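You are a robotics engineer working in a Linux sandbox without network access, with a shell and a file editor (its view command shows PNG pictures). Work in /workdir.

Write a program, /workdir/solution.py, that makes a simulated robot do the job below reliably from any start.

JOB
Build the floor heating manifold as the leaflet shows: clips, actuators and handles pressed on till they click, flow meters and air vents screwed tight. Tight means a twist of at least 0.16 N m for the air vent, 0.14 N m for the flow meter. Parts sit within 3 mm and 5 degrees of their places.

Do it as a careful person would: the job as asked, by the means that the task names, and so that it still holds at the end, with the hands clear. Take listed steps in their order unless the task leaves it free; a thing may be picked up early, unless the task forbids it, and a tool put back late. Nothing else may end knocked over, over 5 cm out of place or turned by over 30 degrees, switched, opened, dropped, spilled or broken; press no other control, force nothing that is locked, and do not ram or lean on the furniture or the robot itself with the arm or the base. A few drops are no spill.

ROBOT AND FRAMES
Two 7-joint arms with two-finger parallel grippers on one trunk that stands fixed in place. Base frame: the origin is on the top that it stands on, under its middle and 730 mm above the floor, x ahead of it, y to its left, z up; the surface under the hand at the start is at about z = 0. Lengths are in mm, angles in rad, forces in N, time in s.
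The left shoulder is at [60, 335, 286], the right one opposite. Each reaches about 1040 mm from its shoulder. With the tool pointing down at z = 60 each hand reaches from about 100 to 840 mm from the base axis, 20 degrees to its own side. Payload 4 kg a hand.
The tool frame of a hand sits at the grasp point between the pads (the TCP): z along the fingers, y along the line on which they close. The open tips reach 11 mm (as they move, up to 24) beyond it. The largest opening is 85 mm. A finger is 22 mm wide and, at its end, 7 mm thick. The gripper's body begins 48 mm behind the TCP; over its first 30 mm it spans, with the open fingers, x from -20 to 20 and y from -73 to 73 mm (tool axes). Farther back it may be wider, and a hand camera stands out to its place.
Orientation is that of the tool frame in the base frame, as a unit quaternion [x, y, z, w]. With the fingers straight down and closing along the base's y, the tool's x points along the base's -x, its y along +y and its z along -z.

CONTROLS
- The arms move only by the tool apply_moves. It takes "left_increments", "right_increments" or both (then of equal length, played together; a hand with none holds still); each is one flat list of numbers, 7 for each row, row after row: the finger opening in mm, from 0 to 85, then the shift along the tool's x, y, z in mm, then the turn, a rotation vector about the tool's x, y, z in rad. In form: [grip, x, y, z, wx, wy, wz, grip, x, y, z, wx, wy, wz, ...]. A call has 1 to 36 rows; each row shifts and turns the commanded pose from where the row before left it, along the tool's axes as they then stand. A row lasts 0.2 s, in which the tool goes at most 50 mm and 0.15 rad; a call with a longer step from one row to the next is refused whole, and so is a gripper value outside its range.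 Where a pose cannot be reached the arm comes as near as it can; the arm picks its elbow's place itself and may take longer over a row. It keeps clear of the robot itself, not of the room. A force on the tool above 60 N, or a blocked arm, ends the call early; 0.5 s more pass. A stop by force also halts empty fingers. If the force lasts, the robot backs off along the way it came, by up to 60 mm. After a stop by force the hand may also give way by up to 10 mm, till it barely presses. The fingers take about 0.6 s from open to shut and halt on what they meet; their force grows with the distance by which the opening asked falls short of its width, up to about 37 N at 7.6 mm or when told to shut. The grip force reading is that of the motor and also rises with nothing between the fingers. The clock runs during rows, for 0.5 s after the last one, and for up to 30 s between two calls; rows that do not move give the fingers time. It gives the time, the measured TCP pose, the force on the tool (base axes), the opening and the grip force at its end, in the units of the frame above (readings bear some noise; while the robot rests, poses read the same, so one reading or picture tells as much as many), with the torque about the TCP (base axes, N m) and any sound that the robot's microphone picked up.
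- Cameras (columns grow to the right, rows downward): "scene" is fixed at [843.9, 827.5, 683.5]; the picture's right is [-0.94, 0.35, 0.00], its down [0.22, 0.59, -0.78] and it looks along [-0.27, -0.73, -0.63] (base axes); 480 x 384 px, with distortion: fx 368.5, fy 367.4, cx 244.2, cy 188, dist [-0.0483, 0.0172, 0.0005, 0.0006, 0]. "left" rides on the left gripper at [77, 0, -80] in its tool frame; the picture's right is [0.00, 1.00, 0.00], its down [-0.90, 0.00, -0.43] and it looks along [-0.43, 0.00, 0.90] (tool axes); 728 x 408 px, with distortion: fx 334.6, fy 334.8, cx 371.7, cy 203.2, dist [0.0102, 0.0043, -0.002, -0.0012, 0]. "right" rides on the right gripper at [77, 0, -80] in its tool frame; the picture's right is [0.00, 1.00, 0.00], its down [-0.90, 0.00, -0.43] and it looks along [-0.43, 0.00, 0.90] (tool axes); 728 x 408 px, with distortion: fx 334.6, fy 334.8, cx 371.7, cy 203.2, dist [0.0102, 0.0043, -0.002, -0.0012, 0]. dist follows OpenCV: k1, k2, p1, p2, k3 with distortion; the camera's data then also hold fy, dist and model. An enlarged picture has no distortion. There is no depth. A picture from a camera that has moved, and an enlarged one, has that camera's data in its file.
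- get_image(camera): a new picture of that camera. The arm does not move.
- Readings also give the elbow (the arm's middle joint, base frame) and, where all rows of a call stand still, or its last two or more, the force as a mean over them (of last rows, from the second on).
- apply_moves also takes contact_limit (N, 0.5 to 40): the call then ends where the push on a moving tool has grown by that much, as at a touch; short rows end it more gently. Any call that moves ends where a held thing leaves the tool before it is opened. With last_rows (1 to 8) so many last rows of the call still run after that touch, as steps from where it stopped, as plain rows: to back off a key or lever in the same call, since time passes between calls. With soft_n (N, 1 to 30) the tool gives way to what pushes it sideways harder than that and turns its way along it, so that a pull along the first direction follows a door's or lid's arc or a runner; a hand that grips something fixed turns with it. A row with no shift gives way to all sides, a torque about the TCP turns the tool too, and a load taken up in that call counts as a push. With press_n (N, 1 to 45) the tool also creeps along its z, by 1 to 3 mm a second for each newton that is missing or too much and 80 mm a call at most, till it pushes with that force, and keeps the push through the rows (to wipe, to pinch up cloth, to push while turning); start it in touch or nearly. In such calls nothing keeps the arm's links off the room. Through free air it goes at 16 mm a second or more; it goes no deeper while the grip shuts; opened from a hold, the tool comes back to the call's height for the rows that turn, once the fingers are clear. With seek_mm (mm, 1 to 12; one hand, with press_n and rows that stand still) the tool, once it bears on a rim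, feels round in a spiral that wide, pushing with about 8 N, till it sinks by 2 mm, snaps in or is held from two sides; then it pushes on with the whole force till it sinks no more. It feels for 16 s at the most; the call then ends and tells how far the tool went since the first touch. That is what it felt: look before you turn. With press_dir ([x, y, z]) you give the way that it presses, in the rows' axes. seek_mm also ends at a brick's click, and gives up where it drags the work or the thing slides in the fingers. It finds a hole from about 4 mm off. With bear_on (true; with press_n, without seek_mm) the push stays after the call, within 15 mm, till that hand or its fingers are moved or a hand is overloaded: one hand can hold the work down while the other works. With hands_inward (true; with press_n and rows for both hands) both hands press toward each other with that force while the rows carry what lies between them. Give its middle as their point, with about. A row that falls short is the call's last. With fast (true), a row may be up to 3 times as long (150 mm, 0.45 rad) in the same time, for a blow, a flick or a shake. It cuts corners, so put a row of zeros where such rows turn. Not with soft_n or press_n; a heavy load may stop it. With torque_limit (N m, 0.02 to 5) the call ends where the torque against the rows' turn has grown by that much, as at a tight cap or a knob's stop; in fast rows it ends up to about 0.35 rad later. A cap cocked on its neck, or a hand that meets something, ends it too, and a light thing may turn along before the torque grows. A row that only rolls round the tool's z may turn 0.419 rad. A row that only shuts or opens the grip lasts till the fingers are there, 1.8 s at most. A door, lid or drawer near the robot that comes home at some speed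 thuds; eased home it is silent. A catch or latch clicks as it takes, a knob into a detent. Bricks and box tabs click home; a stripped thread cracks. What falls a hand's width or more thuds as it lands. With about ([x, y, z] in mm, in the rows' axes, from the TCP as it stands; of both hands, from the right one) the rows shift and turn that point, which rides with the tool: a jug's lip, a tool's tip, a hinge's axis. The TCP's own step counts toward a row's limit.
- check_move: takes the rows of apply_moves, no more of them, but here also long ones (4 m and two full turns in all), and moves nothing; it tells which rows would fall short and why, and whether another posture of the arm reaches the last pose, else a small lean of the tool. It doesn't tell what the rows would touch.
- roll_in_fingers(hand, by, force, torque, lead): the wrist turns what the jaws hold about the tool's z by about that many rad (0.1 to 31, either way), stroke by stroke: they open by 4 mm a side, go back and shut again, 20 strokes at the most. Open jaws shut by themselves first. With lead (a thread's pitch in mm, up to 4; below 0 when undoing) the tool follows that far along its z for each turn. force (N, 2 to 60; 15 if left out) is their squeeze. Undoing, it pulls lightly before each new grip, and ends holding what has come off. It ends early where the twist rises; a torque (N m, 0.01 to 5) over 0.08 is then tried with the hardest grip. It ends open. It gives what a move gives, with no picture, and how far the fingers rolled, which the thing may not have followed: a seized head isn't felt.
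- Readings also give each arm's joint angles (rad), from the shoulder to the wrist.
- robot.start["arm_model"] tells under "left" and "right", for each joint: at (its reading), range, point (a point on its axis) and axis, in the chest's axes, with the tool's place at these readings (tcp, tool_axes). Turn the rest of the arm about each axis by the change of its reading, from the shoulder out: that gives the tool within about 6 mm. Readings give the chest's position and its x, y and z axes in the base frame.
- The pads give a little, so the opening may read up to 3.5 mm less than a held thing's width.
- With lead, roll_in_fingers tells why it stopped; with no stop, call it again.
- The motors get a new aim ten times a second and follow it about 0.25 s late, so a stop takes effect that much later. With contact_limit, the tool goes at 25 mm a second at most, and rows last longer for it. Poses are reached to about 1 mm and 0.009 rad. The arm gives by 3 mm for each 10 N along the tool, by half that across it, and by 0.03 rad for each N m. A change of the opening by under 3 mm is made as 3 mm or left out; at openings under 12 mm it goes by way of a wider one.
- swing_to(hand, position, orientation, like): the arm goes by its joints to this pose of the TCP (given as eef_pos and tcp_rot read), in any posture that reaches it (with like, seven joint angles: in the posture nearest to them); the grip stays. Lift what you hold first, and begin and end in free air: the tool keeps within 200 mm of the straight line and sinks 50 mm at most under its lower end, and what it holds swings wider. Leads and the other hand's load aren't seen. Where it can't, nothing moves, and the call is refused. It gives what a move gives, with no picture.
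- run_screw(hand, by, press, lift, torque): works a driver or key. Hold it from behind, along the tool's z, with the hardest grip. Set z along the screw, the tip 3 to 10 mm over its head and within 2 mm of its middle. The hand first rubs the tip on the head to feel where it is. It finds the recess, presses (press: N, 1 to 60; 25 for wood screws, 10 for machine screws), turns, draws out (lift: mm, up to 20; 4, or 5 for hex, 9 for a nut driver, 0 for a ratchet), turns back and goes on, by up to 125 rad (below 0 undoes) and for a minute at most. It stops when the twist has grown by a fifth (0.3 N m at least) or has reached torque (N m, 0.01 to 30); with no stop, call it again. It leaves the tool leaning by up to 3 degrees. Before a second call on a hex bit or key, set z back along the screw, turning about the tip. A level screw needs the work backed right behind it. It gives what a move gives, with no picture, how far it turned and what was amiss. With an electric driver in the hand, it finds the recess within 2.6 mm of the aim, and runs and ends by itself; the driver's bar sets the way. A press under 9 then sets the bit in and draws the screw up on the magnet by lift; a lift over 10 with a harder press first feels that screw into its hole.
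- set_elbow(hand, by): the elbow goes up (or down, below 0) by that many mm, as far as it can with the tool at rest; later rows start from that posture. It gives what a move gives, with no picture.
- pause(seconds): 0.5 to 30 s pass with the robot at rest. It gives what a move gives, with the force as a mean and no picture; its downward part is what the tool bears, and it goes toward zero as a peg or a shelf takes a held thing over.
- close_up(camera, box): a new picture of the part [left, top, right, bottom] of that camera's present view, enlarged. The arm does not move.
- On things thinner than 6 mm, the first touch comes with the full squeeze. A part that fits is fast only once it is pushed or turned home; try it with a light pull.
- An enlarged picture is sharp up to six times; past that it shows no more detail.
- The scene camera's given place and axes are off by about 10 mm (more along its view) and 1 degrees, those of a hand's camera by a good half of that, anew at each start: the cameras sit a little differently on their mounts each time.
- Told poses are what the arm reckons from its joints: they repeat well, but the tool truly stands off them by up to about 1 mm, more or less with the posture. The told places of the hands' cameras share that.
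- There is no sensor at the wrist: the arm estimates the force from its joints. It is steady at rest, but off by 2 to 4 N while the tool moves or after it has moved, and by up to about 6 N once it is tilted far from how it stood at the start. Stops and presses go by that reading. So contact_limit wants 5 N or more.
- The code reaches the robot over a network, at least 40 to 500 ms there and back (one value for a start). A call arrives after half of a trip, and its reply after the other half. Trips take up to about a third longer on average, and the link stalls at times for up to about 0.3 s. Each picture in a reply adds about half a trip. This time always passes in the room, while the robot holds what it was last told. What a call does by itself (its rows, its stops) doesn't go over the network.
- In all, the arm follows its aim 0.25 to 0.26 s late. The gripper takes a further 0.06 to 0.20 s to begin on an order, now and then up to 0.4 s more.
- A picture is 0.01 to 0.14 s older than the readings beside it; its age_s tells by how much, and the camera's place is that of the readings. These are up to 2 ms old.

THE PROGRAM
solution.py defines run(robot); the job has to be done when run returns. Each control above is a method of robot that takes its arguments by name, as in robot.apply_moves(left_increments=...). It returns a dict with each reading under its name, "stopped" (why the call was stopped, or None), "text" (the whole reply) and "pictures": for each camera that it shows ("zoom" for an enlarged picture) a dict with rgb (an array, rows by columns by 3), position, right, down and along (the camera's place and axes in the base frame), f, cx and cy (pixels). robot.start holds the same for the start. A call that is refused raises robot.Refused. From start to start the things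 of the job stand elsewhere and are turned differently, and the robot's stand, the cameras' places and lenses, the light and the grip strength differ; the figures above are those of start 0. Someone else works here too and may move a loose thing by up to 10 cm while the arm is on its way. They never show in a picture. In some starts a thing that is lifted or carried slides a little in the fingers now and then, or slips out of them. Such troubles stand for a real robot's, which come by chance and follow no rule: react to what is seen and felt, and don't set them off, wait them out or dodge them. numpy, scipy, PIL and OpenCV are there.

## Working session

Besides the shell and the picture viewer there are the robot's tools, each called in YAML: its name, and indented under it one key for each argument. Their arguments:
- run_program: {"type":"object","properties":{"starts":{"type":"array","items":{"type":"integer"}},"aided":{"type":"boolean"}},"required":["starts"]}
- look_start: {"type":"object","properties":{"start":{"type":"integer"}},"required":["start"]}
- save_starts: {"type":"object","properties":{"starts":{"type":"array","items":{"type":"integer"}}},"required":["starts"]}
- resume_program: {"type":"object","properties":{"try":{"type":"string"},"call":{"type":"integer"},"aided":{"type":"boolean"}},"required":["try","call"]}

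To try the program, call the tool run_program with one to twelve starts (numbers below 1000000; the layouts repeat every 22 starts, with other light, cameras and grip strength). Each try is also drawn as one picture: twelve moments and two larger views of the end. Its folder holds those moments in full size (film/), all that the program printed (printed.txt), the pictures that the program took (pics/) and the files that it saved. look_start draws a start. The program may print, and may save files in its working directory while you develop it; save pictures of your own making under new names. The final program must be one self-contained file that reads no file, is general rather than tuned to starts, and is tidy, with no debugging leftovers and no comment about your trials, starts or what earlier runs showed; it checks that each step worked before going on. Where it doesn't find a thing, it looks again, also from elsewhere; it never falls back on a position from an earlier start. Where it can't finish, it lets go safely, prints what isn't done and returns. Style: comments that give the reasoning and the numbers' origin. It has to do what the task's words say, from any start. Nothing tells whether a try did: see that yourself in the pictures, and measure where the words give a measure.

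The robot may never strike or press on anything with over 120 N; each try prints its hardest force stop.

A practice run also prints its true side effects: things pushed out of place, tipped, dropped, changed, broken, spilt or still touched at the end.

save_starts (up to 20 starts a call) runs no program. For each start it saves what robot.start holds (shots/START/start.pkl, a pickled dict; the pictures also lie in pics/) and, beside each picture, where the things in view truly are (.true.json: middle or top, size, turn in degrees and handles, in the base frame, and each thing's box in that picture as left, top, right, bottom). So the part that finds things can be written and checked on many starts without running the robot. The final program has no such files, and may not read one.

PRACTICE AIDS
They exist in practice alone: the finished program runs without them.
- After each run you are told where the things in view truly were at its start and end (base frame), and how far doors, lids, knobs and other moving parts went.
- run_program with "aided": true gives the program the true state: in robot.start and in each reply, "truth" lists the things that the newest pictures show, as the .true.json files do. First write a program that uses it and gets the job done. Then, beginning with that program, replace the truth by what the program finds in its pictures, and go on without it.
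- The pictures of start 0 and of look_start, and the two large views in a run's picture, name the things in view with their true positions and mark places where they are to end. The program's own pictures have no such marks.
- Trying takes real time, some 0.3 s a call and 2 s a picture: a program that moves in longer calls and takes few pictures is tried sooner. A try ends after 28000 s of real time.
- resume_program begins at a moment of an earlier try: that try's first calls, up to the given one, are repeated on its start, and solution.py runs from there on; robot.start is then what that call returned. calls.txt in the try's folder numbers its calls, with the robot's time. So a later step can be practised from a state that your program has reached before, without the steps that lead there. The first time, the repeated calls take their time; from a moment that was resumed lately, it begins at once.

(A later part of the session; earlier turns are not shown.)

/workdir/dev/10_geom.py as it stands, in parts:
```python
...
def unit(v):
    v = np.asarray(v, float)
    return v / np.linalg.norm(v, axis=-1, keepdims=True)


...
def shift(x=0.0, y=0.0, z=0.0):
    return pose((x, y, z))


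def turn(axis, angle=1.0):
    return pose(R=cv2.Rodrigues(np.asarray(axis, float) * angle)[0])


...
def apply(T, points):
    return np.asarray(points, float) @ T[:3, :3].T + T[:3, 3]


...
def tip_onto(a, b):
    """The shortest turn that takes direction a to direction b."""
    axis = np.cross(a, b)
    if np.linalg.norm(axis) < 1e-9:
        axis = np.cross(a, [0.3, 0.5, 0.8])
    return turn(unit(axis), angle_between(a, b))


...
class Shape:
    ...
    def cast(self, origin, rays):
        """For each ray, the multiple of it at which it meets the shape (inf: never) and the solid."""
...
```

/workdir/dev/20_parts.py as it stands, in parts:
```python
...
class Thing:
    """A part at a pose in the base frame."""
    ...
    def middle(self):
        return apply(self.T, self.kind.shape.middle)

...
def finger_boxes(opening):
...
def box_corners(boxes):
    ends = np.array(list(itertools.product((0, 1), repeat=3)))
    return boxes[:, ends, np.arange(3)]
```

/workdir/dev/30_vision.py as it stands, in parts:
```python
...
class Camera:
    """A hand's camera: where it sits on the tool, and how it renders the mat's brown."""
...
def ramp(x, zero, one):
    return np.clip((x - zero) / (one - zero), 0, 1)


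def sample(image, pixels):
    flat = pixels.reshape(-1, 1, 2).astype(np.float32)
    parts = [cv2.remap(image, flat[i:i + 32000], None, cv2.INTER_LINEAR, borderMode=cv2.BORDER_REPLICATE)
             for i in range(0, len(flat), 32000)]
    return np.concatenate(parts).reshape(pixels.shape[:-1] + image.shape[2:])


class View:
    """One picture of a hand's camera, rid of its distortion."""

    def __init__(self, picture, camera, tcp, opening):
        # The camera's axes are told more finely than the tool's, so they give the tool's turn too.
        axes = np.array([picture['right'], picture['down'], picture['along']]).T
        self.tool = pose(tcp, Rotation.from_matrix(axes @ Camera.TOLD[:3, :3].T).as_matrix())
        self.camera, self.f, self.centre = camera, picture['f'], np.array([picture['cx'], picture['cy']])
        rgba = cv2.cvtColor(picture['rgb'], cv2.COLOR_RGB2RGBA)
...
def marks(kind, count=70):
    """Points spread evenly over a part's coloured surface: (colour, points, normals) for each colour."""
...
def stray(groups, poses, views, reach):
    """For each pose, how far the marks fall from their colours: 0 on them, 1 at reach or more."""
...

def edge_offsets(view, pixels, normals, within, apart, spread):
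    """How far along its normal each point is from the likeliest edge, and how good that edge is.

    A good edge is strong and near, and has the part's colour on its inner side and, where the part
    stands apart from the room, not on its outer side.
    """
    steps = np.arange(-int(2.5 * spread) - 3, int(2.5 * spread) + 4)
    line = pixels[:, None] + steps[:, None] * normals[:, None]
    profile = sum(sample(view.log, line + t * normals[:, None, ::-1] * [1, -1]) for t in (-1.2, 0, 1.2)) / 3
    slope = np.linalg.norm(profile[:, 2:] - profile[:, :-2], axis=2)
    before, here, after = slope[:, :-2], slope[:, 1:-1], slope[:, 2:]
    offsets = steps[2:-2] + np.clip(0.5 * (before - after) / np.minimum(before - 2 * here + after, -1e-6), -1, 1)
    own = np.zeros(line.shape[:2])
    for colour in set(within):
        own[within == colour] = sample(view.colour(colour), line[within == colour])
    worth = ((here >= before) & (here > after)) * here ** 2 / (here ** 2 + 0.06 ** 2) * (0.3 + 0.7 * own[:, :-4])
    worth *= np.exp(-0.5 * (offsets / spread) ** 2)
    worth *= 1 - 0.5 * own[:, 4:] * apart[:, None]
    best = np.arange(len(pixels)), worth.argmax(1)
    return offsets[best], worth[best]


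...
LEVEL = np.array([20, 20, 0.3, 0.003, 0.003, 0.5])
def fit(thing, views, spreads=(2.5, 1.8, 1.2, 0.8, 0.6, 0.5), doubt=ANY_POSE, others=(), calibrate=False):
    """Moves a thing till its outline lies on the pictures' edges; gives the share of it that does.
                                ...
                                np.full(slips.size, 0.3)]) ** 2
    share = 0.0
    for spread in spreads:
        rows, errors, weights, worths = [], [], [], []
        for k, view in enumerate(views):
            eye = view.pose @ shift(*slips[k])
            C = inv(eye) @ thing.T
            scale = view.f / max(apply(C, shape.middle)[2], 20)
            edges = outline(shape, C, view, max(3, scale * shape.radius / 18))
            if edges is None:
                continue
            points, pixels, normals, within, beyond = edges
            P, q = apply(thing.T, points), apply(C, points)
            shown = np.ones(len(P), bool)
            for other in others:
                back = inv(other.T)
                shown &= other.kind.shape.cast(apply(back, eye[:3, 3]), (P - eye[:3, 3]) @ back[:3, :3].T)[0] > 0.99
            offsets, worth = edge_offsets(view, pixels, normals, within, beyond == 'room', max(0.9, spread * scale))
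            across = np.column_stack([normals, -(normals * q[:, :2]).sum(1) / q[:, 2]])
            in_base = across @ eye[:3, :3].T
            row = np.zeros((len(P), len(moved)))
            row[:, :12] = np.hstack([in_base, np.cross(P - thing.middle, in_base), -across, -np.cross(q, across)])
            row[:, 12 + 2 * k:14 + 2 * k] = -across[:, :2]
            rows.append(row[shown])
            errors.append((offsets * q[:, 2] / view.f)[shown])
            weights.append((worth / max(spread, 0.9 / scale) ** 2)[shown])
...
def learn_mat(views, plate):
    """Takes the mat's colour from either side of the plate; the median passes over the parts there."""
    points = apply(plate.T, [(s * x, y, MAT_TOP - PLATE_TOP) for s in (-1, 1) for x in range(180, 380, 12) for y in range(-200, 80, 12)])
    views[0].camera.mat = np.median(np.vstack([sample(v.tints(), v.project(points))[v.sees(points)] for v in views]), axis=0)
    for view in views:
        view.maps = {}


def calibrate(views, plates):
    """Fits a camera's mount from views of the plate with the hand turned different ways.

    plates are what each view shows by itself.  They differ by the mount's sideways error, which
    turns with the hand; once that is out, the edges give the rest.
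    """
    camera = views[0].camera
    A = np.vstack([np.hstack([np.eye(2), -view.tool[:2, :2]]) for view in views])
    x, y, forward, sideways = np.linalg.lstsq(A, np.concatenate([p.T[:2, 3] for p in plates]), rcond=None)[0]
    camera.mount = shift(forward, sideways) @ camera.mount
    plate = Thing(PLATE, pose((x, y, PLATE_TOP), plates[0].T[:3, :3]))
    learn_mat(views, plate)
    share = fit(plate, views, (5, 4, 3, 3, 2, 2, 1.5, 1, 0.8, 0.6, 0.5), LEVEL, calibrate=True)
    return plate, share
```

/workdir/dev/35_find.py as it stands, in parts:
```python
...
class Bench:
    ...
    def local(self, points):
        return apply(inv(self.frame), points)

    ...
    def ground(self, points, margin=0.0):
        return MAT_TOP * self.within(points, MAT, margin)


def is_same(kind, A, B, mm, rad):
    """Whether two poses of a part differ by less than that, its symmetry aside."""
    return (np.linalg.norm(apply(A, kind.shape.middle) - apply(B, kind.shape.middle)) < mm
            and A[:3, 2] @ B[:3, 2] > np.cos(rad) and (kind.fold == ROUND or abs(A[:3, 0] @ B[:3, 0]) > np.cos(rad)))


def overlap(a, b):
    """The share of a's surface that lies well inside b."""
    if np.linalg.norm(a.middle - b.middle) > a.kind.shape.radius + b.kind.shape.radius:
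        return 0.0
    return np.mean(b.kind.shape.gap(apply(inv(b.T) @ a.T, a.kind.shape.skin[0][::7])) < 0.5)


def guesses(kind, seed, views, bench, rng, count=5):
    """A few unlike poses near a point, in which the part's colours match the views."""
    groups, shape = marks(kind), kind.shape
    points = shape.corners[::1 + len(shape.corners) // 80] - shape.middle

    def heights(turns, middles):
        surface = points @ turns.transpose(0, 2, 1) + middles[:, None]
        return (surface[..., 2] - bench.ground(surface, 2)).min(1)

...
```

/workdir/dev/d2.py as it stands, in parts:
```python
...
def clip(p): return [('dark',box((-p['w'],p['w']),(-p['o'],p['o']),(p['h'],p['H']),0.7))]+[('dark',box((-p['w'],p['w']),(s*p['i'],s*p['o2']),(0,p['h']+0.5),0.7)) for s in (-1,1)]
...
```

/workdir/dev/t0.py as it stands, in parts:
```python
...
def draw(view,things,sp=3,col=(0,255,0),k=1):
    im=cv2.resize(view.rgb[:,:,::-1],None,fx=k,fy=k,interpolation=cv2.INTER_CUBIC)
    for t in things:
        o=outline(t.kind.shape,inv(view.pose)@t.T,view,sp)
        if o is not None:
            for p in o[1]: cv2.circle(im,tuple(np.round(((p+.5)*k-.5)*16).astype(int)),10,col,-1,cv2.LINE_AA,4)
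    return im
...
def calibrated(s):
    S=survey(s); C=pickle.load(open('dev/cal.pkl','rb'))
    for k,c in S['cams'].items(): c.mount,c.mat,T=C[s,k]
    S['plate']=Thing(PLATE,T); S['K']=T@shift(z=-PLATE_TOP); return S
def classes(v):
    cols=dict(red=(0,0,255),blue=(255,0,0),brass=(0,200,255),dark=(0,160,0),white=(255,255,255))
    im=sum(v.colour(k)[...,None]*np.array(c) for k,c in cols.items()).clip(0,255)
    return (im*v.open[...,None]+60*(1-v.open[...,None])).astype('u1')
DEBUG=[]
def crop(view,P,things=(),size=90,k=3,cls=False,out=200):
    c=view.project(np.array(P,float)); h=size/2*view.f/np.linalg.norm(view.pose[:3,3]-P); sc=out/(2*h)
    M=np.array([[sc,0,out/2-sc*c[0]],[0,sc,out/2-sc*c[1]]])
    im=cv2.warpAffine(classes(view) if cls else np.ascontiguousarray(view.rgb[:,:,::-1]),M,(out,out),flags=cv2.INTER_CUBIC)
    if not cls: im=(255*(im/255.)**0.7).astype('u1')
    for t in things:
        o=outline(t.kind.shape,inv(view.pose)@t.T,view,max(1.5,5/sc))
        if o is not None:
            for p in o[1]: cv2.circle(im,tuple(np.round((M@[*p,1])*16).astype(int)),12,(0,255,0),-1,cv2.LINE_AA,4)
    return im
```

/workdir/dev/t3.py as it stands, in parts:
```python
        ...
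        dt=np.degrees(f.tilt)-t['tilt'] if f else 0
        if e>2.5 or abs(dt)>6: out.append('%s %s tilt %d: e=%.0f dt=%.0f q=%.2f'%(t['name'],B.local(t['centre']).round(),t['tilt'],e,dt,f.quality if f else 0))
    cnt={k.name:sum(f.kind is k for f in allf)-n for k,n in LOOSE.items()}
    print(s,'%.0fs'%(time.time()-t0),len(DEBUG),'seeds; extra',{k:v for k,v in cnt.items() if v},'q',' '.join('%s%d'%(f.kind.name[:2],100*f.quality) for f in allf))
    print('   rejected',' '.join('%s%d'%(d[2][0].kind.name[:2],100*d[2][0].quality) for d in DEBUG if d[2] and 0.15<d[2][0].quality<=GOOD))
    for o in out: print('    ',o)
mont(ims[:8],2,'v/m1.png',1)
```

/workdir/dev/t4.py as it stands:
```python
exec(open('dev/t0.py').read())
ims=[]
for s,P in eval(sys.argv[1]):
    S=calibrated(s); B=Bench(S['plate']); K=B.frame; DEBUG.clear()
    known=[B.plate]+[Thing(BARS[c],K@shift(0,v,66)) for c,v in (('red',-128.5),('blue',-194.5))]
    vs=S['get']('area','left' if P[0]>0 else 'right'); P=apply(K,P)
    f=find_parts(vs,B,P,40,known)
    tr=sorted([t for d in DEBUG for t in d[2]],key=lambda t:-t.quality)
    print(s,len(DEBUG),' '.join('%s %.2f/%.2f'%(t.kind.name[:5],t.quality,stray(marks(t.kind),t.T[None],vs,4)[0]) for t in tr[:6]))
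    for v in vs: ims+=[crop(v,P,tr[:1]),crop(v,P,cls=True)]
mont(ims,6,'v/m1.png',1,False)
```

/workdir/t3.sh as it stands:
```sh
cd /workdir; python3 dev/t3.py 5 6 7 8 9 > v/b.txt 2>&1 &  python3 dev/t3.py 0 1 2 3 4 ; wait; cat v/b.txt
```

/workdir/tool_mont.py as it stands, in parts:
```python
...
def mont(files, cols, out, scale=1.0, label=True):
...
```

View /workdir/v/m1.png

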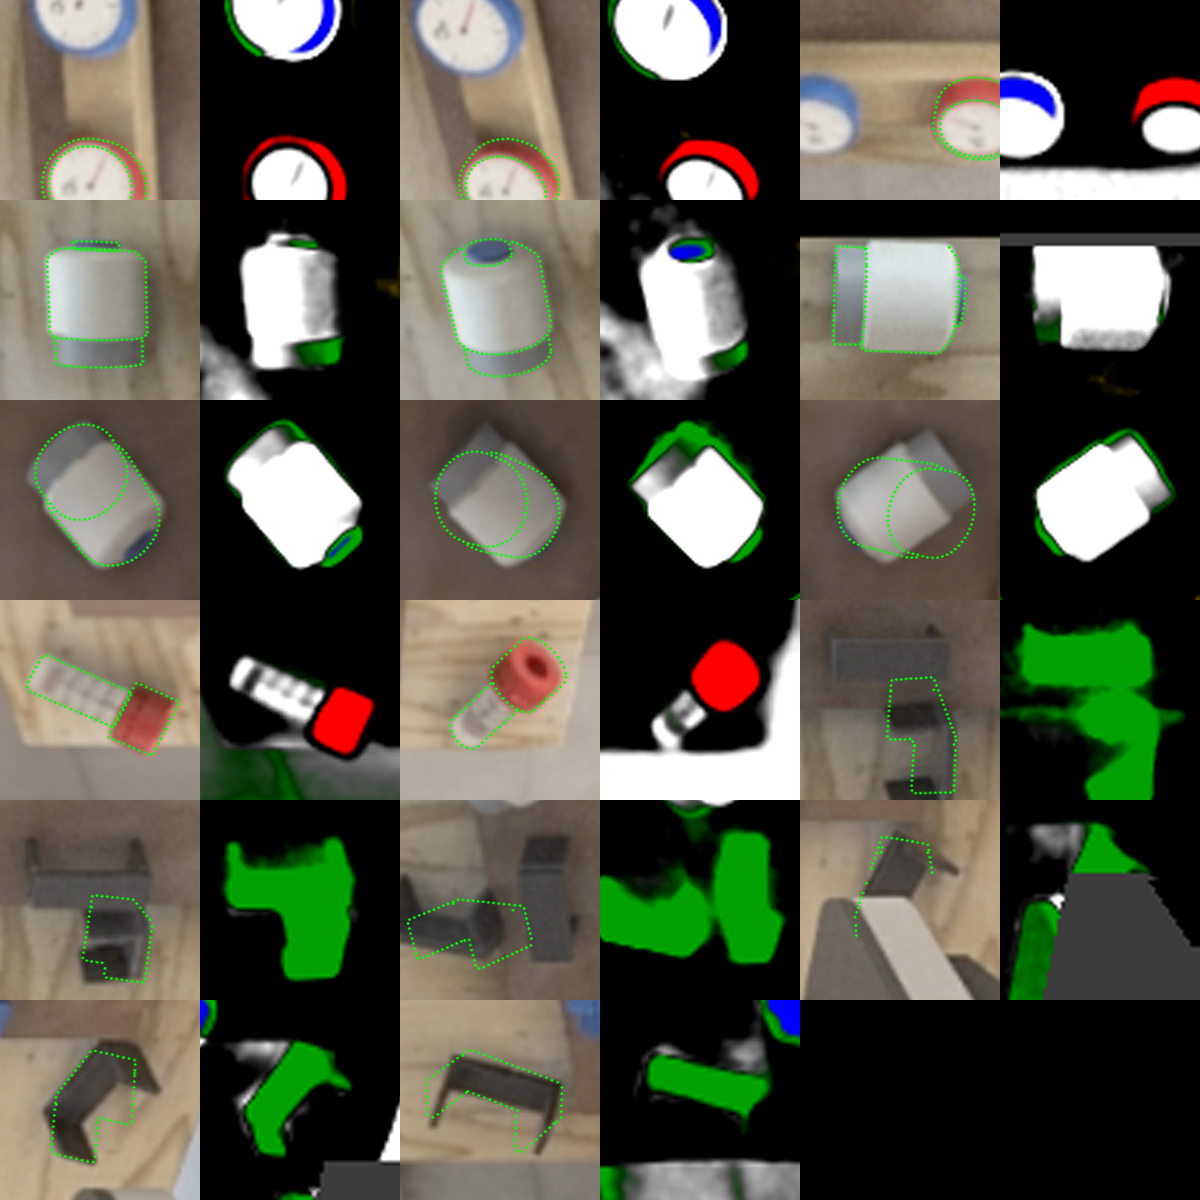

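```bash
cd /workdir; python3 - <<'EOF'
s=open('dev/30_vision.py').read()
i=s.index("class View:"); j=s.index("def edge_offsets")
s=s[:i]+'''COLOURS = ('red', 'blue', 'brass', 'grey', 'dark', 'white', 'glass')


def distance_to(mask):
    return cv2.distanceTransform(1 - mask.astype(np.uint8), cv2.DIST_L2, 3).clip(0, 1000)


class View:
    """One picture of a hand's camera, rid of its distortion."""

    def __init__(self, picture, camera, tcp, opening):
        # The camera's axes are told more finely than the tool's, so they give the tool's turn too.
        axes = np.array([picture['right'], picture['down'], picture['along']]).T
        self.tool = pose(tcp, Rotation.from_matrix(axes @ Camera.TOLD[:3, :3].T).as_matrix())
        self.camera, self.opening = camera, opening
        self.f, self.centre = picture['f'], np.array([picture['cx'], picture['cy']])
        self.rgba = cv2.cvtColor(picture['rgb'], cv2.COLOR_RGB2RGBA)
        if 'dist' in picture:
            lenses = [np.array([[self.f, 0, picture['cx']], [0, fy, picture['cy']], [0, 0, 1]]) for fy in (picture['fy'], self.f)]
            self.rgba = cv2.undistort(self.rgba, lenses[0], np.array(picture['dist']), None, lenses[1])
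        self.smooth = cv2.GaussianBlur(self.rgba[..., :3].astype(np.float32), (0, 0), 0.8)
        self.log = np.log(self.smooth + 15)
        self.scale = self.f / max(self.pose[2, 3] - 30, 80)  # pixels for a mm on the mat, at most

    def forget(self):
        """Drops what was worked out with an older calibration."""
        for name in ('open', 'colours', 'misses', 'edges'):
            vars(self).pop(name, None)

    @property
    def pose(self):
        return self.tool @ self.camera.mount

    def pixels(self, in_camera):
        return self.centre + self.f * in_camera[..., :2] / np.maximum(in_camera[..., 2:], 1)

    def project(self, points):
        return self.pixels(apply(inv(self.pose), points))

    def sees(self, points):
        return sample(self.open, self.project(points)) > 0

    @functools.cached_property
    def open(self):
        """1 where the picture shows the room: not at its border, nor behind the fingers."""
        shown = self.rgba[..., 3] // 255
        for corners in box_corners(finger_boxes(self.opening)):
            hull = cv2.convexHull(self.pixels(apply(inv(self.camera.mount), corners)).astype(np.int32))
            cv2.fillConvexPoly(shown, hull, 0)
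        return cv2.erode(shown, np.ones((7, 7)), borderValue=0)

    def tints(self):
        """Redness, blueness and brightness as logarithms, in which shade changes only the last."""
        r, g, b = cv2.split(np.log(self.smooth + 4))
        return np.dstack([r - g, b - g, (r + g + b) / 3])

    @functools.cached_property
    def colours(self):
        """How much each pixel looks like each of COLOURS, from 0 to 1, judged against the mat."""
        a, b, y = cv2.split(self.tints() - self.camera.mat.astype(np.float32))
        # Grey things are cooler than the mat and the wood; shade is a little warmer than light.
        grey = ramp(b - a - 0.22 * np.minimum(y, 0), 0.11, 0.24) * ramp(b - a, 0.85, 0.65) * ramp(a, 0.2, 0.08)
        brass = ramp(b, -0.2, -0.38) * ramp(a - 0.3 * y + 0.2 * b, 0.45, 0.25)
        brass = cv2.morphologyEx(brass, cv2.MORPH_CLOSE, np.ones((2 * int(4 * self.scale) + 1,) * 2))  # over the glints
        return np.array([ramp(a + 0.3 * b, 0.12, 0.35), ramp(b - a, 0.55, 0.8), brass, grey, grey * ramp(y, 0.2, -0.1),
                         grey * ramp(y, 0.1, 0.4), grey * ramp(y, -0.25, 0.05)], np.float32)

    @functools.cached_property
    def misses(self):
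        """For each colour, by how many pixels each pixel misses the rim of a patch of it.

        A miss to the inside counts less, since patches run together.  It is -1 where the picture can't
        tell: where it is hidden, and on expanses of that colour wider than any part, such as the floor.
        """
        maps = []
        for colour in self.colours:
            patches = (cv2.medianBlur((colour > 0.5).astype(np.uint8), 3) & self.open) > 0
            inside = distance_to(~patches & (self.open > 0))
            expanse = patches & (distance_to(patches & (inside > 34 * self.scale)) < 37 * self.scale)
            miss = np.where(patches, 0.4 * inside, distance_to(patches & ~expanse))
            maps.append(np.where(expanse | (self.open == 0), -1, miss))
        return np.array(maps, np.float16)

    @functools.cached_property
    def edges(self):
        """For eight directions, how surely an edge that runs that way passes within a mm or two."""
        gx, gy = (cv2.Sobel(self.log, -1, *order, scale=0.25) for order in ((1, 0), (0, 1)))
        xx, xy, yy = (gx * gx).sum(2), (gx * gy).sum(2), (gy * gy).sum(2)
        runs, strength = np.arctan2(2 * xy, xx - yy) + np.pi, (xx + yy) / (xx + yy + (0.1 / max(self.scale, 1) ** 0.5) ** 2)
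        near = np.ones((2 * int(self.scale + 0.5) + 1,) * 2)
        return np.array([cv2.GaussianBlur(cv2.dilate(strength * ramp(np.cos(runs - k * np.pi / 4), 0.4, 0.9), near), (0, 0), self.scale)
                         for k in range(8)], np.float16)


def outline(shape, C, spacing):
    """Points on the visible edges between the colours of a shape whose pose in a camera's frame is C.

    Gives them in the shape's frame, spacing mm apart, with their outward normals in the picture, the
    colour within, and whether the room lies beyond.
    """
    in_camera = apply(C, shape.corners)
    if in_camera[:, 2].min() < 20:
        return None
    depth = in_camera[:, 2].mean()
    corners, found = depth * in_camera[:, :2] / in_camera[:, 2:], []
    colours = np.array([COLOURS.index(c) if c else -1 for c in shape.colours] + [-1])
    for k in np.flatnonzero(colours >= 0):
        first = shape.first_corner[k]
        a = first + cv2.convexHull(corners[first:shape.first_corner[k + 1]].astype(np.float32), returnPoints=False)[:, 0]
        b = np.roll(a, -1)
        sides = corners[b] - corners[a]
        lengths = np.linalg.norm(sides, axis=1)
        along = np.arange(spacing / 2, lengths.sum(), spacing)
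        i = np.searchsorted(np.cumsum(lengths), along)
        left = ((np.cumsum(lengths)[i] - along) / lengths[i])[:, None]
        found.append((shape.corners[a[i]] * left + shape.corners[b[i]] * (1 - left),
                      sides[i, ::-1] * [1, -1] / lengths[i, None], np.full(len(i), k)))
    points, normals, solids = map(np.concatenate, zip(*found))
    q, back = apply(C, points), inv(C)
    within, beyond = (shape.cast(back[:3, 3], (q + d * np.pad(normals, ((0, 0), (0, 1)))) @ back[:3, :3].T)[1] for d in (-0.4, 0.9))
    keep = (within == solids) & (colours[beyond] != colours[solids])
    return [a[keep] for a in (points, normals, colours[solids], beyond < 0)]


@functools.lru_cache(None)
def sketches(kind, sights=300, count=36):
    """A part's outline as seen from all round: sight lines, and for each points, tangents and colours."""
    z = np.linspace(-1, 1, 2 * sights + 1)[1::2]
    a = np.arange(sights) * np.pi * (3 - np.sqrt(5))
    lines, drawn = np.column_stack([np.sqrt(1 - z * z) * np.cos(a), np.sqrt(1 - z * z) * np.sin(a), z]), []
    for line in lines:
        C = shift(z=300) @ tip_onto(line, Z) @ shift(*-kind.shape.middle)
        points, normals, colours, _ = outline(kind.shape, C, kind.shape.radius / 12)
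        i = np.linspace(0, len(points) - 1, count).astype(int)
        drawn.append((points[i], (normals[i, ::-1] * [-1, 1]) @ C[:2, :3], colours[i]))
    points, tangents, colours = map(np.array, zip(*drawn))
    return lines.astype(np.float32), points.astype(np.float32), tangents.astype(np.float32), colours


def mismatch(kind, poses, views, reach):
    """For each pose, how badly the part's outline misses its colours, and the edges; both from 0 to 1."""
    lines, points, tangents, colours = sketches(kind)
    total = np.zeros((2, len(poses)))
    for view in views:
        C = (inv(view.pose) @ poses).astype(np.float32)
        R, t = C[:, :3, :3].transpose(0, 2, 1), C[:, None, :3, 3]
        sight = ((kind.shape.middle.astype(np.float32) @ R + t[:, 0])[:, None] @ C[:, :3, :3])[:, 0]
        i = (sight @ lines.T).argmax(1)
        q, along = points[i] @ R + t, tangents[i] @ R
        runs = along[..., :2] * q[..., 2:] - q[..., :2] * along[..., 2:]
        way = np.round(np.arctan2(runs[..., 1], runs[..., 0]) * (8 / np.pi)).astype(int) % 8
        u, v = np.moveaxis((view.pixels(q) + 0.5).clip(0, np.array(view.open.shape[::-1]) - 1).astype(int), 2, 0)
        miss = view.misses[colours[i], v, u].astype(np.float32)
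        total[0] += np.where(miss < 0, 0.3, np.minimum(miss * q[..., 2] / view.f / reach, 1)).mean(1)
        total[1] += np.where(view.open[v, u], 1 - view.edges[way, v, u].astype(np.float32), 0.6).mean(1)
    return total / len(views)


'''+s[j:]
s=s.replace('''        own[within == colour] = sample(view.colour(colour), line[within == colour])''','''        own[within == colour] = sample(view.colours[colour], line[within == colour])''')
s=s.replace('''            edges = outline(shape, C, view, max(3, scale * shape.radius / 18))
            if edges is None:
                continue
            points, pixels, normals, within, beyond = edges
            P, q = apply(thing.T, points), apply(C, points)
            shown = np.ones(len(P), bool)
''','''            edges = outline(shape, C, max(3 / scale, shape.radius / 18))
            if edges is None:
                continue
            points, normals, within, apart = edges
            P, q = apply(thing.T, points), apply(C, points)
            pixels = view.pixels(q)
            shown = sample(view.open, pixels) > 0
''').replace("within, beyond == 'room', max","within, apart, max")
s=s.replace("        view.maps = {}\n","        view.forget()\n")
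s=s.replace("    share = fit(plate, views, (5, 4, 3, 3, 2, 2, 1.5, 1, 0.8, 0.6, 0.5), LEVEL, calibrate=True)\n","    share = fit(plate, views, (5, 4, 3, 3, 2, 2, 1.5, 1, 0.8, 0.6, 0.5), LEVEL, calibrate=True)\n    learn_mat(views, plate)\n")
open('dev/30_vision.py','w').write(s)

s=open('dev/35_find.py').read()
i=s.index("def guesses")
s=s[:i]+'''def guesses(kind, seed, views, bench, rng, count=3):
    """A few unlike poses near a point in which the part's outline matches the views."""
    shape = kind.shape
    corners = shape.corners[::1 + len(shape.corners) // 60] - shape.middle

    def heights(turns, middles):
        points = corners @ turns.transpose(0, 2, 1) + middles[:, None]
        return (points[..., 2] - bench.ground(points, 2)).min(1)

    def cost(turns, middles, size):
        poses = np.tile(np.eye(4), (len(turns), 1, 1))
        poses[:, :3, :3], poses[:, :3, 3] = turns, middles - turns @ shape.middle
        colour, edge = mismatch(kind, poses, views, 5 + 7 * size)
        height = heights(turns, middles)
        return poses, colour + (1 - size / 2) * edge + 0.03 * np.maximum(-2 - height, 0) + 0.004 * np.maximum(height - 3, 0)

    # Most parts lie on a side, so most trial poses do; the others lean any way.  The best of them
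    # each breed ever closer variants and keep their own best, which keeps them unlike.
    sides = Rotation.from_rotvec(np.outer(rng.uniform(0, 7, 1600), Z)) * Rotation.create_group('O')[rng.integers(24, size=1600)]
    turns = np.concatenate([sides.as_matrix(), Rotation.random(800, random_state=rng).as_matrix()])
    middles = seed + rng.normal(0, 10, (len(turns), 3))
    middles[:, 2] -= heights(turns, middles)
    poses, costs = cost(turns, middles, 1.2)
    for size, lines in ((1, 60), (0.8, 50), (0.6, 40), (0.5, 30), (0.4, 24), (0.3, 20), (0.2, 16)):
        if costs.min() > 0.95 and size < 0.5:
            return []
        best = np.argsort(costs)[:lines]
        steps = rng.normal(0, size, (lines, 16, 6)) * [4, 4, 1.5, 0.15, 0.15, 0.25] * rng.uniform(0.3, 1.5, (lines, 16, 1))
        steps[:, 0] = 0
        turns = Rotation.from_rotvec(steps[..., 3:].reshape(-1, 3)).as_matrix() @ np.repeat(turns[best], 16, axis=0)
        middles = (middles[best, None] + steps[..., :3]).reshape(-1, 3)
        poses, costs = cost(turns, middles, size)
        best = 16 * np.arange(lines) + costs.reshape(lines, 16).argmin(1)
        turns, middles, poses, costs = turns[best], middles[best], poses[best], costs[best]
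    chosen = []
    for i in np.argsort(costs):
        if costs[i] < costs.min() + 0.2 and not any(is_same(kind, poses[i], T, 6, 0.35) for T in chosen):
            chosen.append(poses[i])
    DEBUG2.append((kind.name, costs.min()))
    return [Thing(kind, T) for T in chosen[:count]]


def refine(thing, views, others=(), **options):
    """Fits a thing's outline, and notes how well edges and colours then agree with it."""
    others = [o for o in others if np.linalg.norm(o.middle - thing.middle) < o.kind.shape.radius + 70]
    share = fit(thing, views, others=others, **options)
    colour, edge = mismatch(thing.kind, thing.T[None], views, 6)[:, 0]
    thing.quality = (share + 1 - edge) / 2 - colour / 2
    thing.dbg = (share, 1 - edge, colour)
    return thing.quality


GOOD, SURE = 0.35, 0.55


def seeds(colour, views, bench, centre, radius):
    """Points near a centre where the views agree on a small patch of a colour, the clearest first."""
    steps, k = np.arange(-radius, radius + 1, 4.0), COLOURS.index(colour)
    grid = np.stack([*np.meshgrid(steps, steps), np.zeros((len(steps),) * 2)], axis=2) + [centre[0], centre[1], 0]
    grid[..., 2] = bench.ground(grid) + (25 if colour == 'white' else 12)
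    votes, count = np.zeros((2, len(steps), len(steps)), np.float32)
    for view in views:
        pixels = view.project(grid)
        shown = sample((view.misses[k] >= 0).astype(np.uint8), pixels)
        votes += shown * sample(view.colours[k], pixels)
        count += shown
    votes = (votes / np.maximum(count, min(2, len(views)))) ** 2
    votes = cv2.GaussianBlur(votes, (0, 0), 1.5) - cv2.GaussianBlur(votes, (0, 0), 9)
    votes *= bench.within(grid, bench.TABLE, 3) & (np.linalg.norm(grid[..., :2] - centre[:2], axis=2) < radius)
    peaks = (votes == cv2.dilate(votes, np.ones((7, 7)))) & (votes > (0.3 if colour == 'white' else 0.1))
    return grid[peaks][np.argsort(-votes[peaks])]


def find_parts(views, bench, centre, radius, known, kinds=LOOSE):
    """The loose parts within a radius, other than the known things; of rivals for a place, the best."""
    rng, trials, sure = np.random.default_rng(0), [], list(known)
    for colour in ('red', 'brass', 'blue', 'white', 'dark'):
        for seed in seeds(colour, views, bench, centre, radius):
            near = sorted((v for v in views if v.sees(seed[None])[0]), key=lambda v: np.linalg.norm(v.pose[:3, 3] - seed) / v.f)[:4]
            for kind in kinds:
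                if colour in (kind.colour, kind.shape.colours[1]) and all(t.kind.shape.gap(apply(inv(t.T), [seed]))[0] > 4 for t in sure):
                    things = guesses(kind, seed, near, bench, rng)
                    things.sort(key=lambda t: -refine(t, near, sure))
                    trials += things
                    sure += [t for t in things[:1] if t.quality > SURE]
                    DEBUG.append((colour, seed, things))
    found = []
    for thing in sorted(trials, key=lambda t: -t.quality):
        if thing.quality > GOOD and all(overlap(thing, t) < 0.08 for t in known + found):
            found.append(thing)
    return found
'''
open('dev/35_find.py','w').write(s)
s=open('dev/t0.py').read()
s=s.replace("view.rgb[:,:,::-1]","view.rgba[:,:,2::-1]").replace("v.colour(k)","v.colours[COLOURS.index(k)]").replace("DEBUG=[]","DEBUG=[];DEBUG2=[]")
s=s.replace("o=outline(t.kind.shape,inv(view.pose)@t.T,view,sp)","o=outl(t,view,sp)").replace("o=outline(t.kind.shape,inv(view.pose)@t.T,view,max(1.5,5/sc))","o=outl(t,view,size/45)")
s+='''
def outl(t,view,sp):
    o=outline(t.kind.shape,inv(view.pose)@t.T,sp)
    return o and (0,view.project(apply(t.T,o[0])).clip(-999,2000))
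'''
open('dev/t0.py','w').write(s)
s=open('dev/t4.py').read()
s=s.replace("'%s %.2f/%.2f'%(t.kind.name[:5],t.quality,stray(marks(t.kind),t.T[None],vs,4)[0])","'%s %.2f %s'%(t.kind.name[:5],t.quality,np.array(t.dbg))").replace("tr[:6]","tr[:3]")
open('dev/t4.py','w').write(s)
s=open('dev/t3.py').read()
s=s.replace("if e>2.5 or abs(dt)>6","if e>4 or abs(dt)>7").replace("""    print('   rejected',' '.join('%s%d'%(d[2][0].kind.name[:2],100*d[2][0].quality) for d in DEBUG if d[2] and 0.15<d[2][0].quality<=GOOD))
""","").replace("""' '.join('%s%d'%(f.kind.name[:2],100*f.quality) for f in allf)""","""' '.join('%s%d'%(f.kind.name[0]+f.kind.name.split()[-1][0],100*f.quality)+('' if f.quality>.47 else str(B.local(f.middle).astype(int))) for f in allf)""")
open('dev/t3.py','w').write(s)
EOF
export OMP_NUM_THREADS=1; python3 dev/t1.py | cut -c1-30 | paste - - - -; sh t3.sh
```

```text
0 l 0.86 [-0.73  0.11] -0.01 [	0 r 0.80 [-0.6   0.72] 0.09 [-	1 l 0.82 [0.35 0.34] 0.10 [-3.	1 r 0.81 [ 0.61 -0.18] 0.11 [ 
2 l 0.84 [0.52 0.6 ] 0.24 [-6.	2 r 0.79 [-0.13 -1.37] -0.18 [	3 l 0.79 [ 0.12 -0.35] -0.06 [	3 r 0.78 [0.12 0.08] 0.08 [-1.
4 l 0.81 [-0.27 -0.42] 0.01 [ 	4 r 0.77 [ 0.24 -0.2 ] -0.12 [	5 l 0.83 [-0.2  -0.33] -0.03 [	5 r 0.81 [-1.49  0.57] 0.19 [ 
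6 l 0.82 [-1.15 -0.23] 0.02 [-	6 r 0.78 [-1.11 -0.14] 0.10 [-	7 l 0.79 [-0.3   0.05] 0.03 [ 	7 r 0.84 [-0.84  0.67] 0.05 [-
8 l 0.86 [-0.56  0.05] -0.11 [	8 r 0.82 [0.05 0.08] 0.06 [-1.	9 l 0.77 [-0.35  0.1 ] -0.01 [	9 r 0.77 [-0.14  0.14] 0.12 [ 
0 15s 97 seeds; extra {'clip': 2, 'red handle': 1, 'red thermometer': 3, 'blue thermometer': 1} q fm82 fm80 fm71 fm70 av70 av70 rt62 bt62 bt48 rt46[31 45 39] aa81 bh78 aa72 rh72 aa71 cc68 aa65 cc62 cc61 cc49 cc48 cc48 rt44[-518  255    0] rt43[-162  206   22] rh38[-487  292   10]
1 14s 108 seeds; extra {'clip': 2, 'flow meter': 1, 'red handle': 3, 'blue handle': 2} q fm77 fm76 fm74 fm71 bt64 av63 av63 rt63 rh42[57 57 40] bh39[ 56 -39  32] aa78 aa74 bh70 aa66 rh66 cc62 aa62 cc60 cc57 cc51 bh41[-57 -40  31] cc39[-153  178   32] rh39[-486  295    8] cc37[-150  186   25] rh35[-55  53  34] fm35[-481  325   28]
     saddle clip [-479. -220.   14.] tilt 180: e=5 dt=-7 q=0.52
2 15s 109 seeds; extra {'clip': 2, 'red handle': 2, 'red thermometer': 1, 'blue thermometer': 2} q fm81 fm81 fm79 fm79 av70 av69 bt62 rt59 bt52 rh41[55 55 37] aa77 aa76 aa69 rh69 bh67 cc65 cc63 cc61 cc61 aa53 cc45[-109  172    6] rh41[-481  279   16] cc38[-143  175   23] bt38[-69 -40  41] rt37[-529  250    4]
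3 9s 73 seeds; extra {'clip': 5, 'red handle': 1, 'blue handle': 1, 'red thermometer': 2, 'blue thermometer': 1} q fm74 fm72 fm63 av61 fm61 cc59 bt59 rt57 cc55 rt53 av50 bt47 bh80 aa78 aa75 rh75 cc72 aa69 aa69 cc68 cc67 cc67 cc51 bh45[-58 -37  35] cc43[-246  225   24] rt40[-484  283   27] cc38[-240  230   20] rh36[-481  314   20]
4 13s 108 seeds; extra {'clip': 3, 'red handle': 3, 'blue handle': 1, 'red thermometer': 1, 'blue thermometer': 1} q fm80 fm79 fm78 fm77 av72 bt66 av64 rt63 cc49 bh43[ 60 -35  37] rh38[54 55 33] bh73 aa73 aa72 rh68 aa66 cc63 cc61 aa59 cc58 cc50 rh43[-489  292    6] bt43[-69 -45  44] cc37[-147  182   24] rt36[-47  45  39] rh35[-475  309   31] cc35[-150  190   20]
5 19s 132 seeds; extra {'clip': 3, 'red handle': 1, 'blue handle': 1, 'red thermometer': 3, 'blue thermometer': 1} q fm80 fm80 fm78 av69 fm65 rt65 bt65 av62 bh44[ 62 -34  41] rh41[52 51 32] aa76 bh74 aa73 aa73 rh69 aa69 cc66 cc64 cc59 bt48 cc47 cc44[-216  164   24] rt43[-472  279   11] rt43[-191  176   10] rt39[-471  321   19] cc38[-173  160   31] cc36[-165  162   34]
6 12s 103 seeds; extra {'clip': 4, 'flow meter': -1, 'red handle': 1, 'blue handle': 1, 'red thermometer': 1, 'blue thermometer': 1} q fm76 av67 fm66 av65 fm61 rt59 bt58 cc45[267 294  29] bh45[ 64 -32  43] rt44[59 44 39] cc40[ 70 -51  45] cc40[270 297  23] cc38[220 242  27] bh79 aa77 aa71 aa70 cc69 rh67 cc64 aa62 cc60 cc57 rh42[-478  284   15] bt41[-65 -49  39]
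     flow meter [ 127. -256.   12.] tilt 97: e=139 dt=-92 q=0.58
     air vent [188. -76.  30.] tilt 90: e=1 dt=20 q=0.66
7 11s 93 seeds; extra {'red handle': 2, 'red thermometer': 2, 'blue thermometer': 2} q fm79 fm78 fm76 av64 av59 bt58 rt55 fm54 rh44[51 56 38] bt43[ 43 -48  38] aa82 aa79 bh77 aa76 aa74 cc71 rh70 cc68 cc68 cc66 bt46[-65 -49  38] rh45[-480  278   15] rt42[-492  315   23] rt38[-60  46  41]
     dial thermometer [ 244. -189.   36.] tilt 0: e=2 dt=7 q=0.58
     air vent [ 287. -100.   30.] tilt 90: e=1 dt=9 q=0.59
8 13s 104 seeds; extra {'clip': 1, 'red handle': 2, 'blue handle': 2, 'red thermometer': 1} q fm80 fm77 fm67 fm67 av67 bt65 rt64 av55 rh40[58 56 39] bh36[ 57 -39  32] aa80 bh78 aa77 aa74 rh73 cc70 aa68 cc68 cc66 cc65 bh43[-57 -38  32] cc41[-151  188   23] rh40[-478  307   29] rt38[-486  281   25]
9 14s 106 seeds; extra {'clip': 4, 'red handle': 1, 'red thermometer': 2, 'blue thermometer': 2} q fm75 fm74 fm71 fm70 av56 bt56 av55 rt52 rt49 bt43[ 66 -47  40] aa74 aa74 rh71 aa71 cc61 cc60 aa60 cc53 bh51 cc49 bt45[-65 -48  38] cc45[-106  159    9] rh40[-486  323   20] cc40[-104  167   28] cc38[-148  170   20] rt38[-466  281   17] cc37[-79 -99  40]
     dial thermometer [ 244. -189.   36.] tilt 0: e=2 dt=10 q=0.57
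```

```bash
cd /workdir
cat > dev/t6.py <<'EOF'
exec(open('dev/t0.py').read())
def wire(v,K,solids,k=1):
    im=cv2.resize(np.ascontiguousarray(v.rgba[:,:,2::-1]),None,fx=k,fy=k,interpolation=cv2.INTER_CUBIC); im=(255*(im/255.)**0.75).astype('u1')
    for P in solids:
        for i in range(8):
            for b in (1,2,4):
                if not i&b:
                    q=apply(inv(v.pose)@K,P[i]+np.linspace(0,1,30)[:,None]*(P[i|b]-P[i])); q=q[q[:,2]>30]
                    if len(q)>1: cv2.polylines(im,[(v.pixels(q)*k*16).astype('i4')],False,(0,255,0),1,cv2.LINE_AA,4)
    return im
sol=[apply(shift(0,128,0)@turn(X,-np.radians(25)),box((-210,210),(0,3),(0,297)))]
sol+=[box((s*95-6,s*95+6),(v-22,v+22),(15,45)) for s in (-1,1) for v in (-128.5,-194.5)]
sol+=[box((215,345),(-200,-177),(15,40))]+[box((s*152,s*164),(-30,30),(15,23)) for s in (-1,1)]+[box((-30,30),(s*84,s*92),(15,23)) for s in (-1,1)]
ims=[]
for s,side,n,k in ((0,'right','area',0),(6,'left','plate',1),(3,'left','plate',2),(8,'left','area',2),(6,'right','plate',2),(2,'right','plate',0)):
    S=calibrated(s); ims.append(wire(S['get'](n,side)[k],S['K'],sol))
mont(ims,2,'v/m1.png',1)
EOF
python3 dev/t6.py
```

```text
(no output)
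```

View /workdir/v/m1.png

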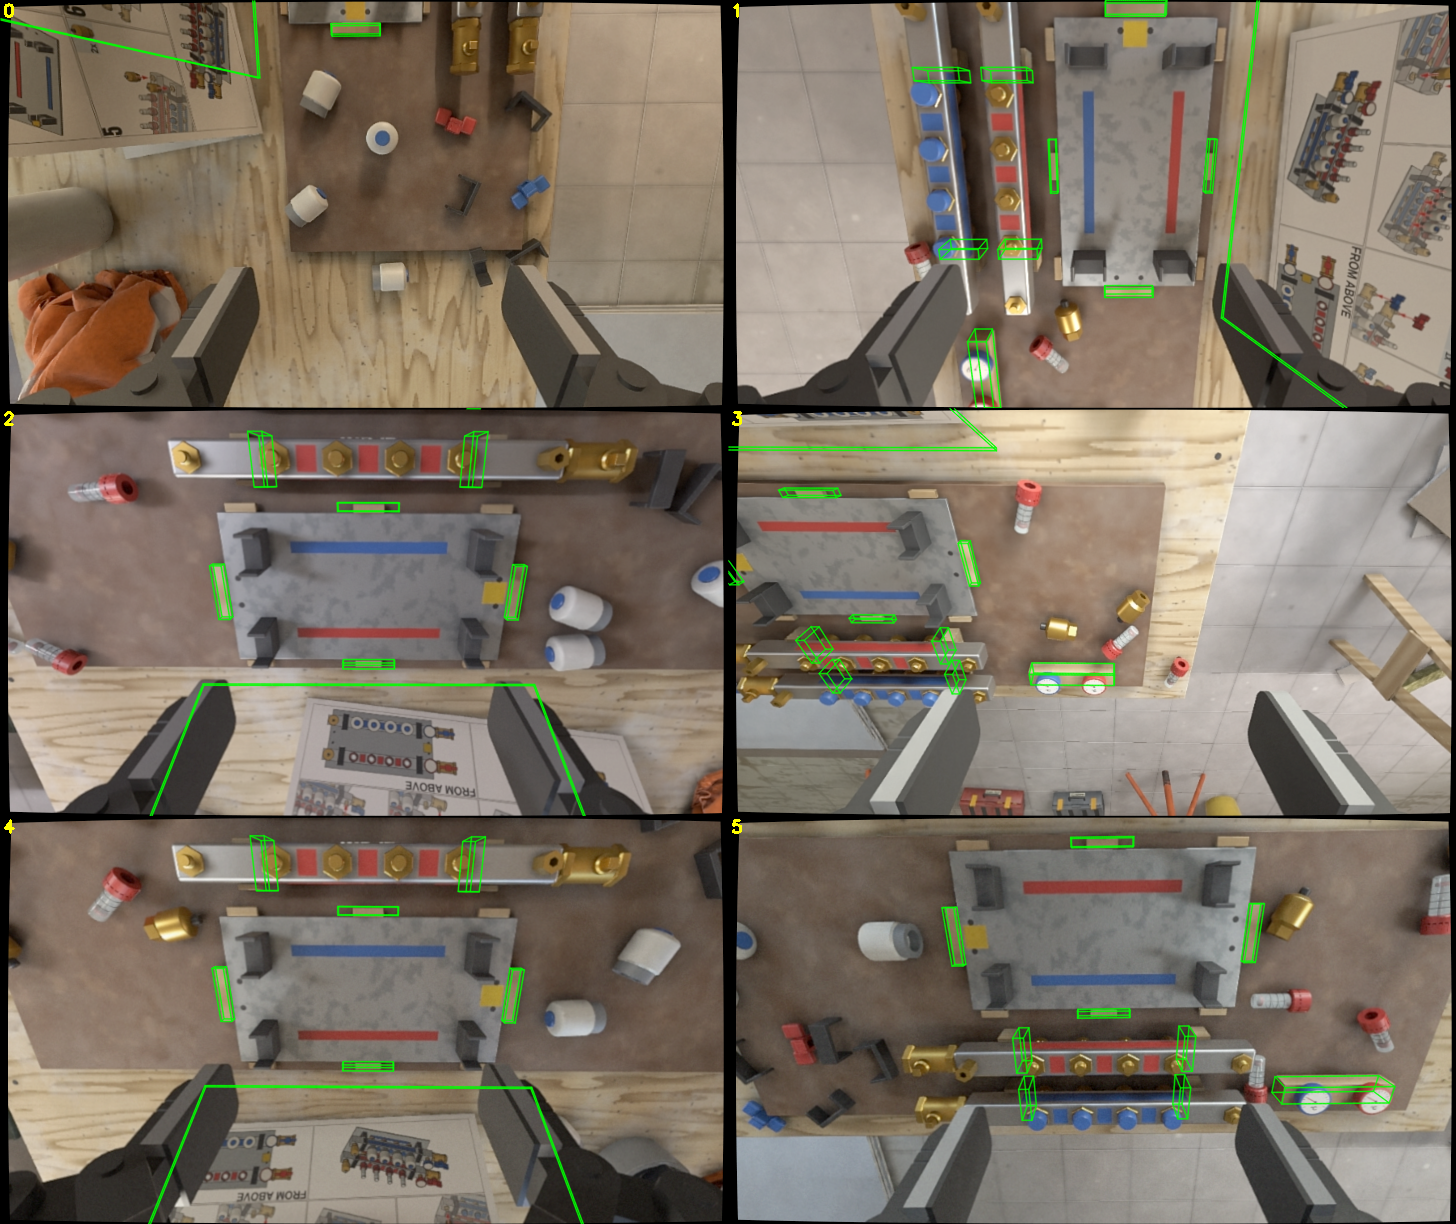

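```bash
cd /workdir; cat > dev/t6b.py <<'EOF'
exec(open('dev/t6.py').read().split("sol=[apply")[0])
import json
S=calibrated(0); cam=S['cams']['left']
def load(f):
    j=json.load(open(f+'.json')); j['rgb']=cv2.imread(f+'.png')[:,:,::-1].copy(); return j
print(json.load(open('runs/004_start0/pics/008_left.json')))
mont(['runs/004_start0/pics/008_left.png','runs/005_start0/pics/007_left.png'],2,'v/m1.png',1.05,False)
EOF
python3 dev/t6b.py
```

```text
{'position': [607.2, 45.2, 276.5], 'right': [0.0177, -0.9996, 0.0195], 'down': [-0.5233, 0.0073, 0.8522], 'along': [-0.852, -0.0252, -0.523], 'f': 334.6, 'cx': 371.7, 'cy': 203.2, 'fy': 334.8, 'dist': [0.0102, 0.0043, -0.002, -0.0012, 0], 'model': 'radial', 'age_s': 0.044}
```

View /workdir/v/m1.png

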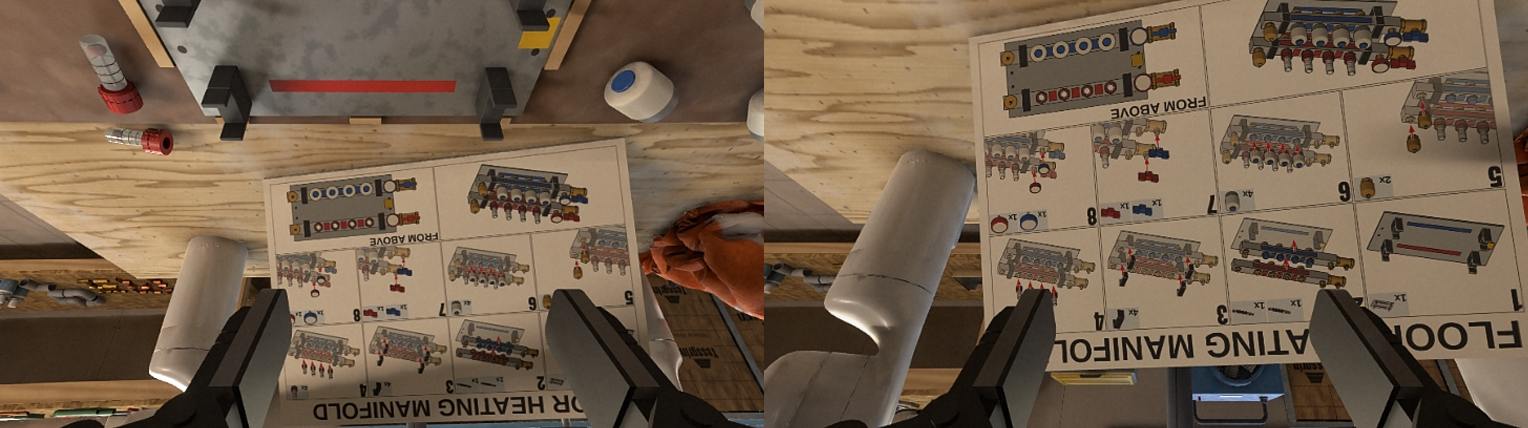

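```bash
cd /workdir; cat > dev/t6b.py <<'EOF'
exec(open('dev/t6.py').read().split("sol=[apply")[0])
import json
from scipy.optimize import least_squares
S=calibrated(0); cam=S['cams']['left']; K=S['K']
def load(f):
    j=json.load(open(f+'.json')); j['rgb']=cv2.imread(f+'.png')[:,:,::-1].copy()
    R=np.array([j['right'],j['down'],j['along']]).T@Camera.TOLD[:3,:3].T
    return View(j,cam,np.array(j['position'])-R@[77,0,-80],85)
A=load('runs/004_start0/pics/008_left'); B=load('runs/005_start0/pics/007_left'); C=S['get']('area','right')[0]
def P(x,a,b): return apply(K@shift(x[0],x[1],x[6])@turn(Z,x[2])@turn(X,-x[3]),[a*x[4]/2,0,b*x[5]])
def ln(v,x,a0,b0,a1,b1,p):
    p0,p1=v.project(P(x,a0,b0)),v.project(P(x,a1,b1)); d=unit(p1-p0); return [d[0]*(p[1]-p0[1])-d[1]*(p[0]-p0[0])]
k=1.05; o=np.array([764,0])
def res(x): return np.concatenate([A.project(P(x,1,0))-np.array([262,180])/k,A.project(P(x,-1,0))-np.array([625,138])/k,B.project(P(x,1,0))-(np.array([968,38])-o)/k,C.project(P(x,-1,0))-[261,135],
   ln(A,x,1,0,1,1,np.array([281,410])/k),ln(A,x,-1,0,-1,1,np.array([648,325])/k),ln(B,x,1,0,1,1,(np.array([985,310])-o)/k),ln(B,x,-1,0,-1,1,(np.array([1524,300])-o)/k),ln(B,x,1,1,-1,1,(np.array([1180,369])-o)/k),ln(B,x,1,1,-1,1,(np.array([1500,358])-o)/k),ln(C,x,-1,0,-1,1,[10,156])])
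r=least_squares(res,[-60,150,0,.4,420,297,2]); print(r.x,r.fun)
EOF
python3 dev/t6b.py
```

```text
[-75.31 160.76   0.16   0.55 421.05 302.81   8.07] [-0.02 -0.91 -0.54  1.72 -0.47 -0.11  0.89 -1.1   0.8  -4.42 -0.24  1.82  0.54 -0.48  1.98]
```

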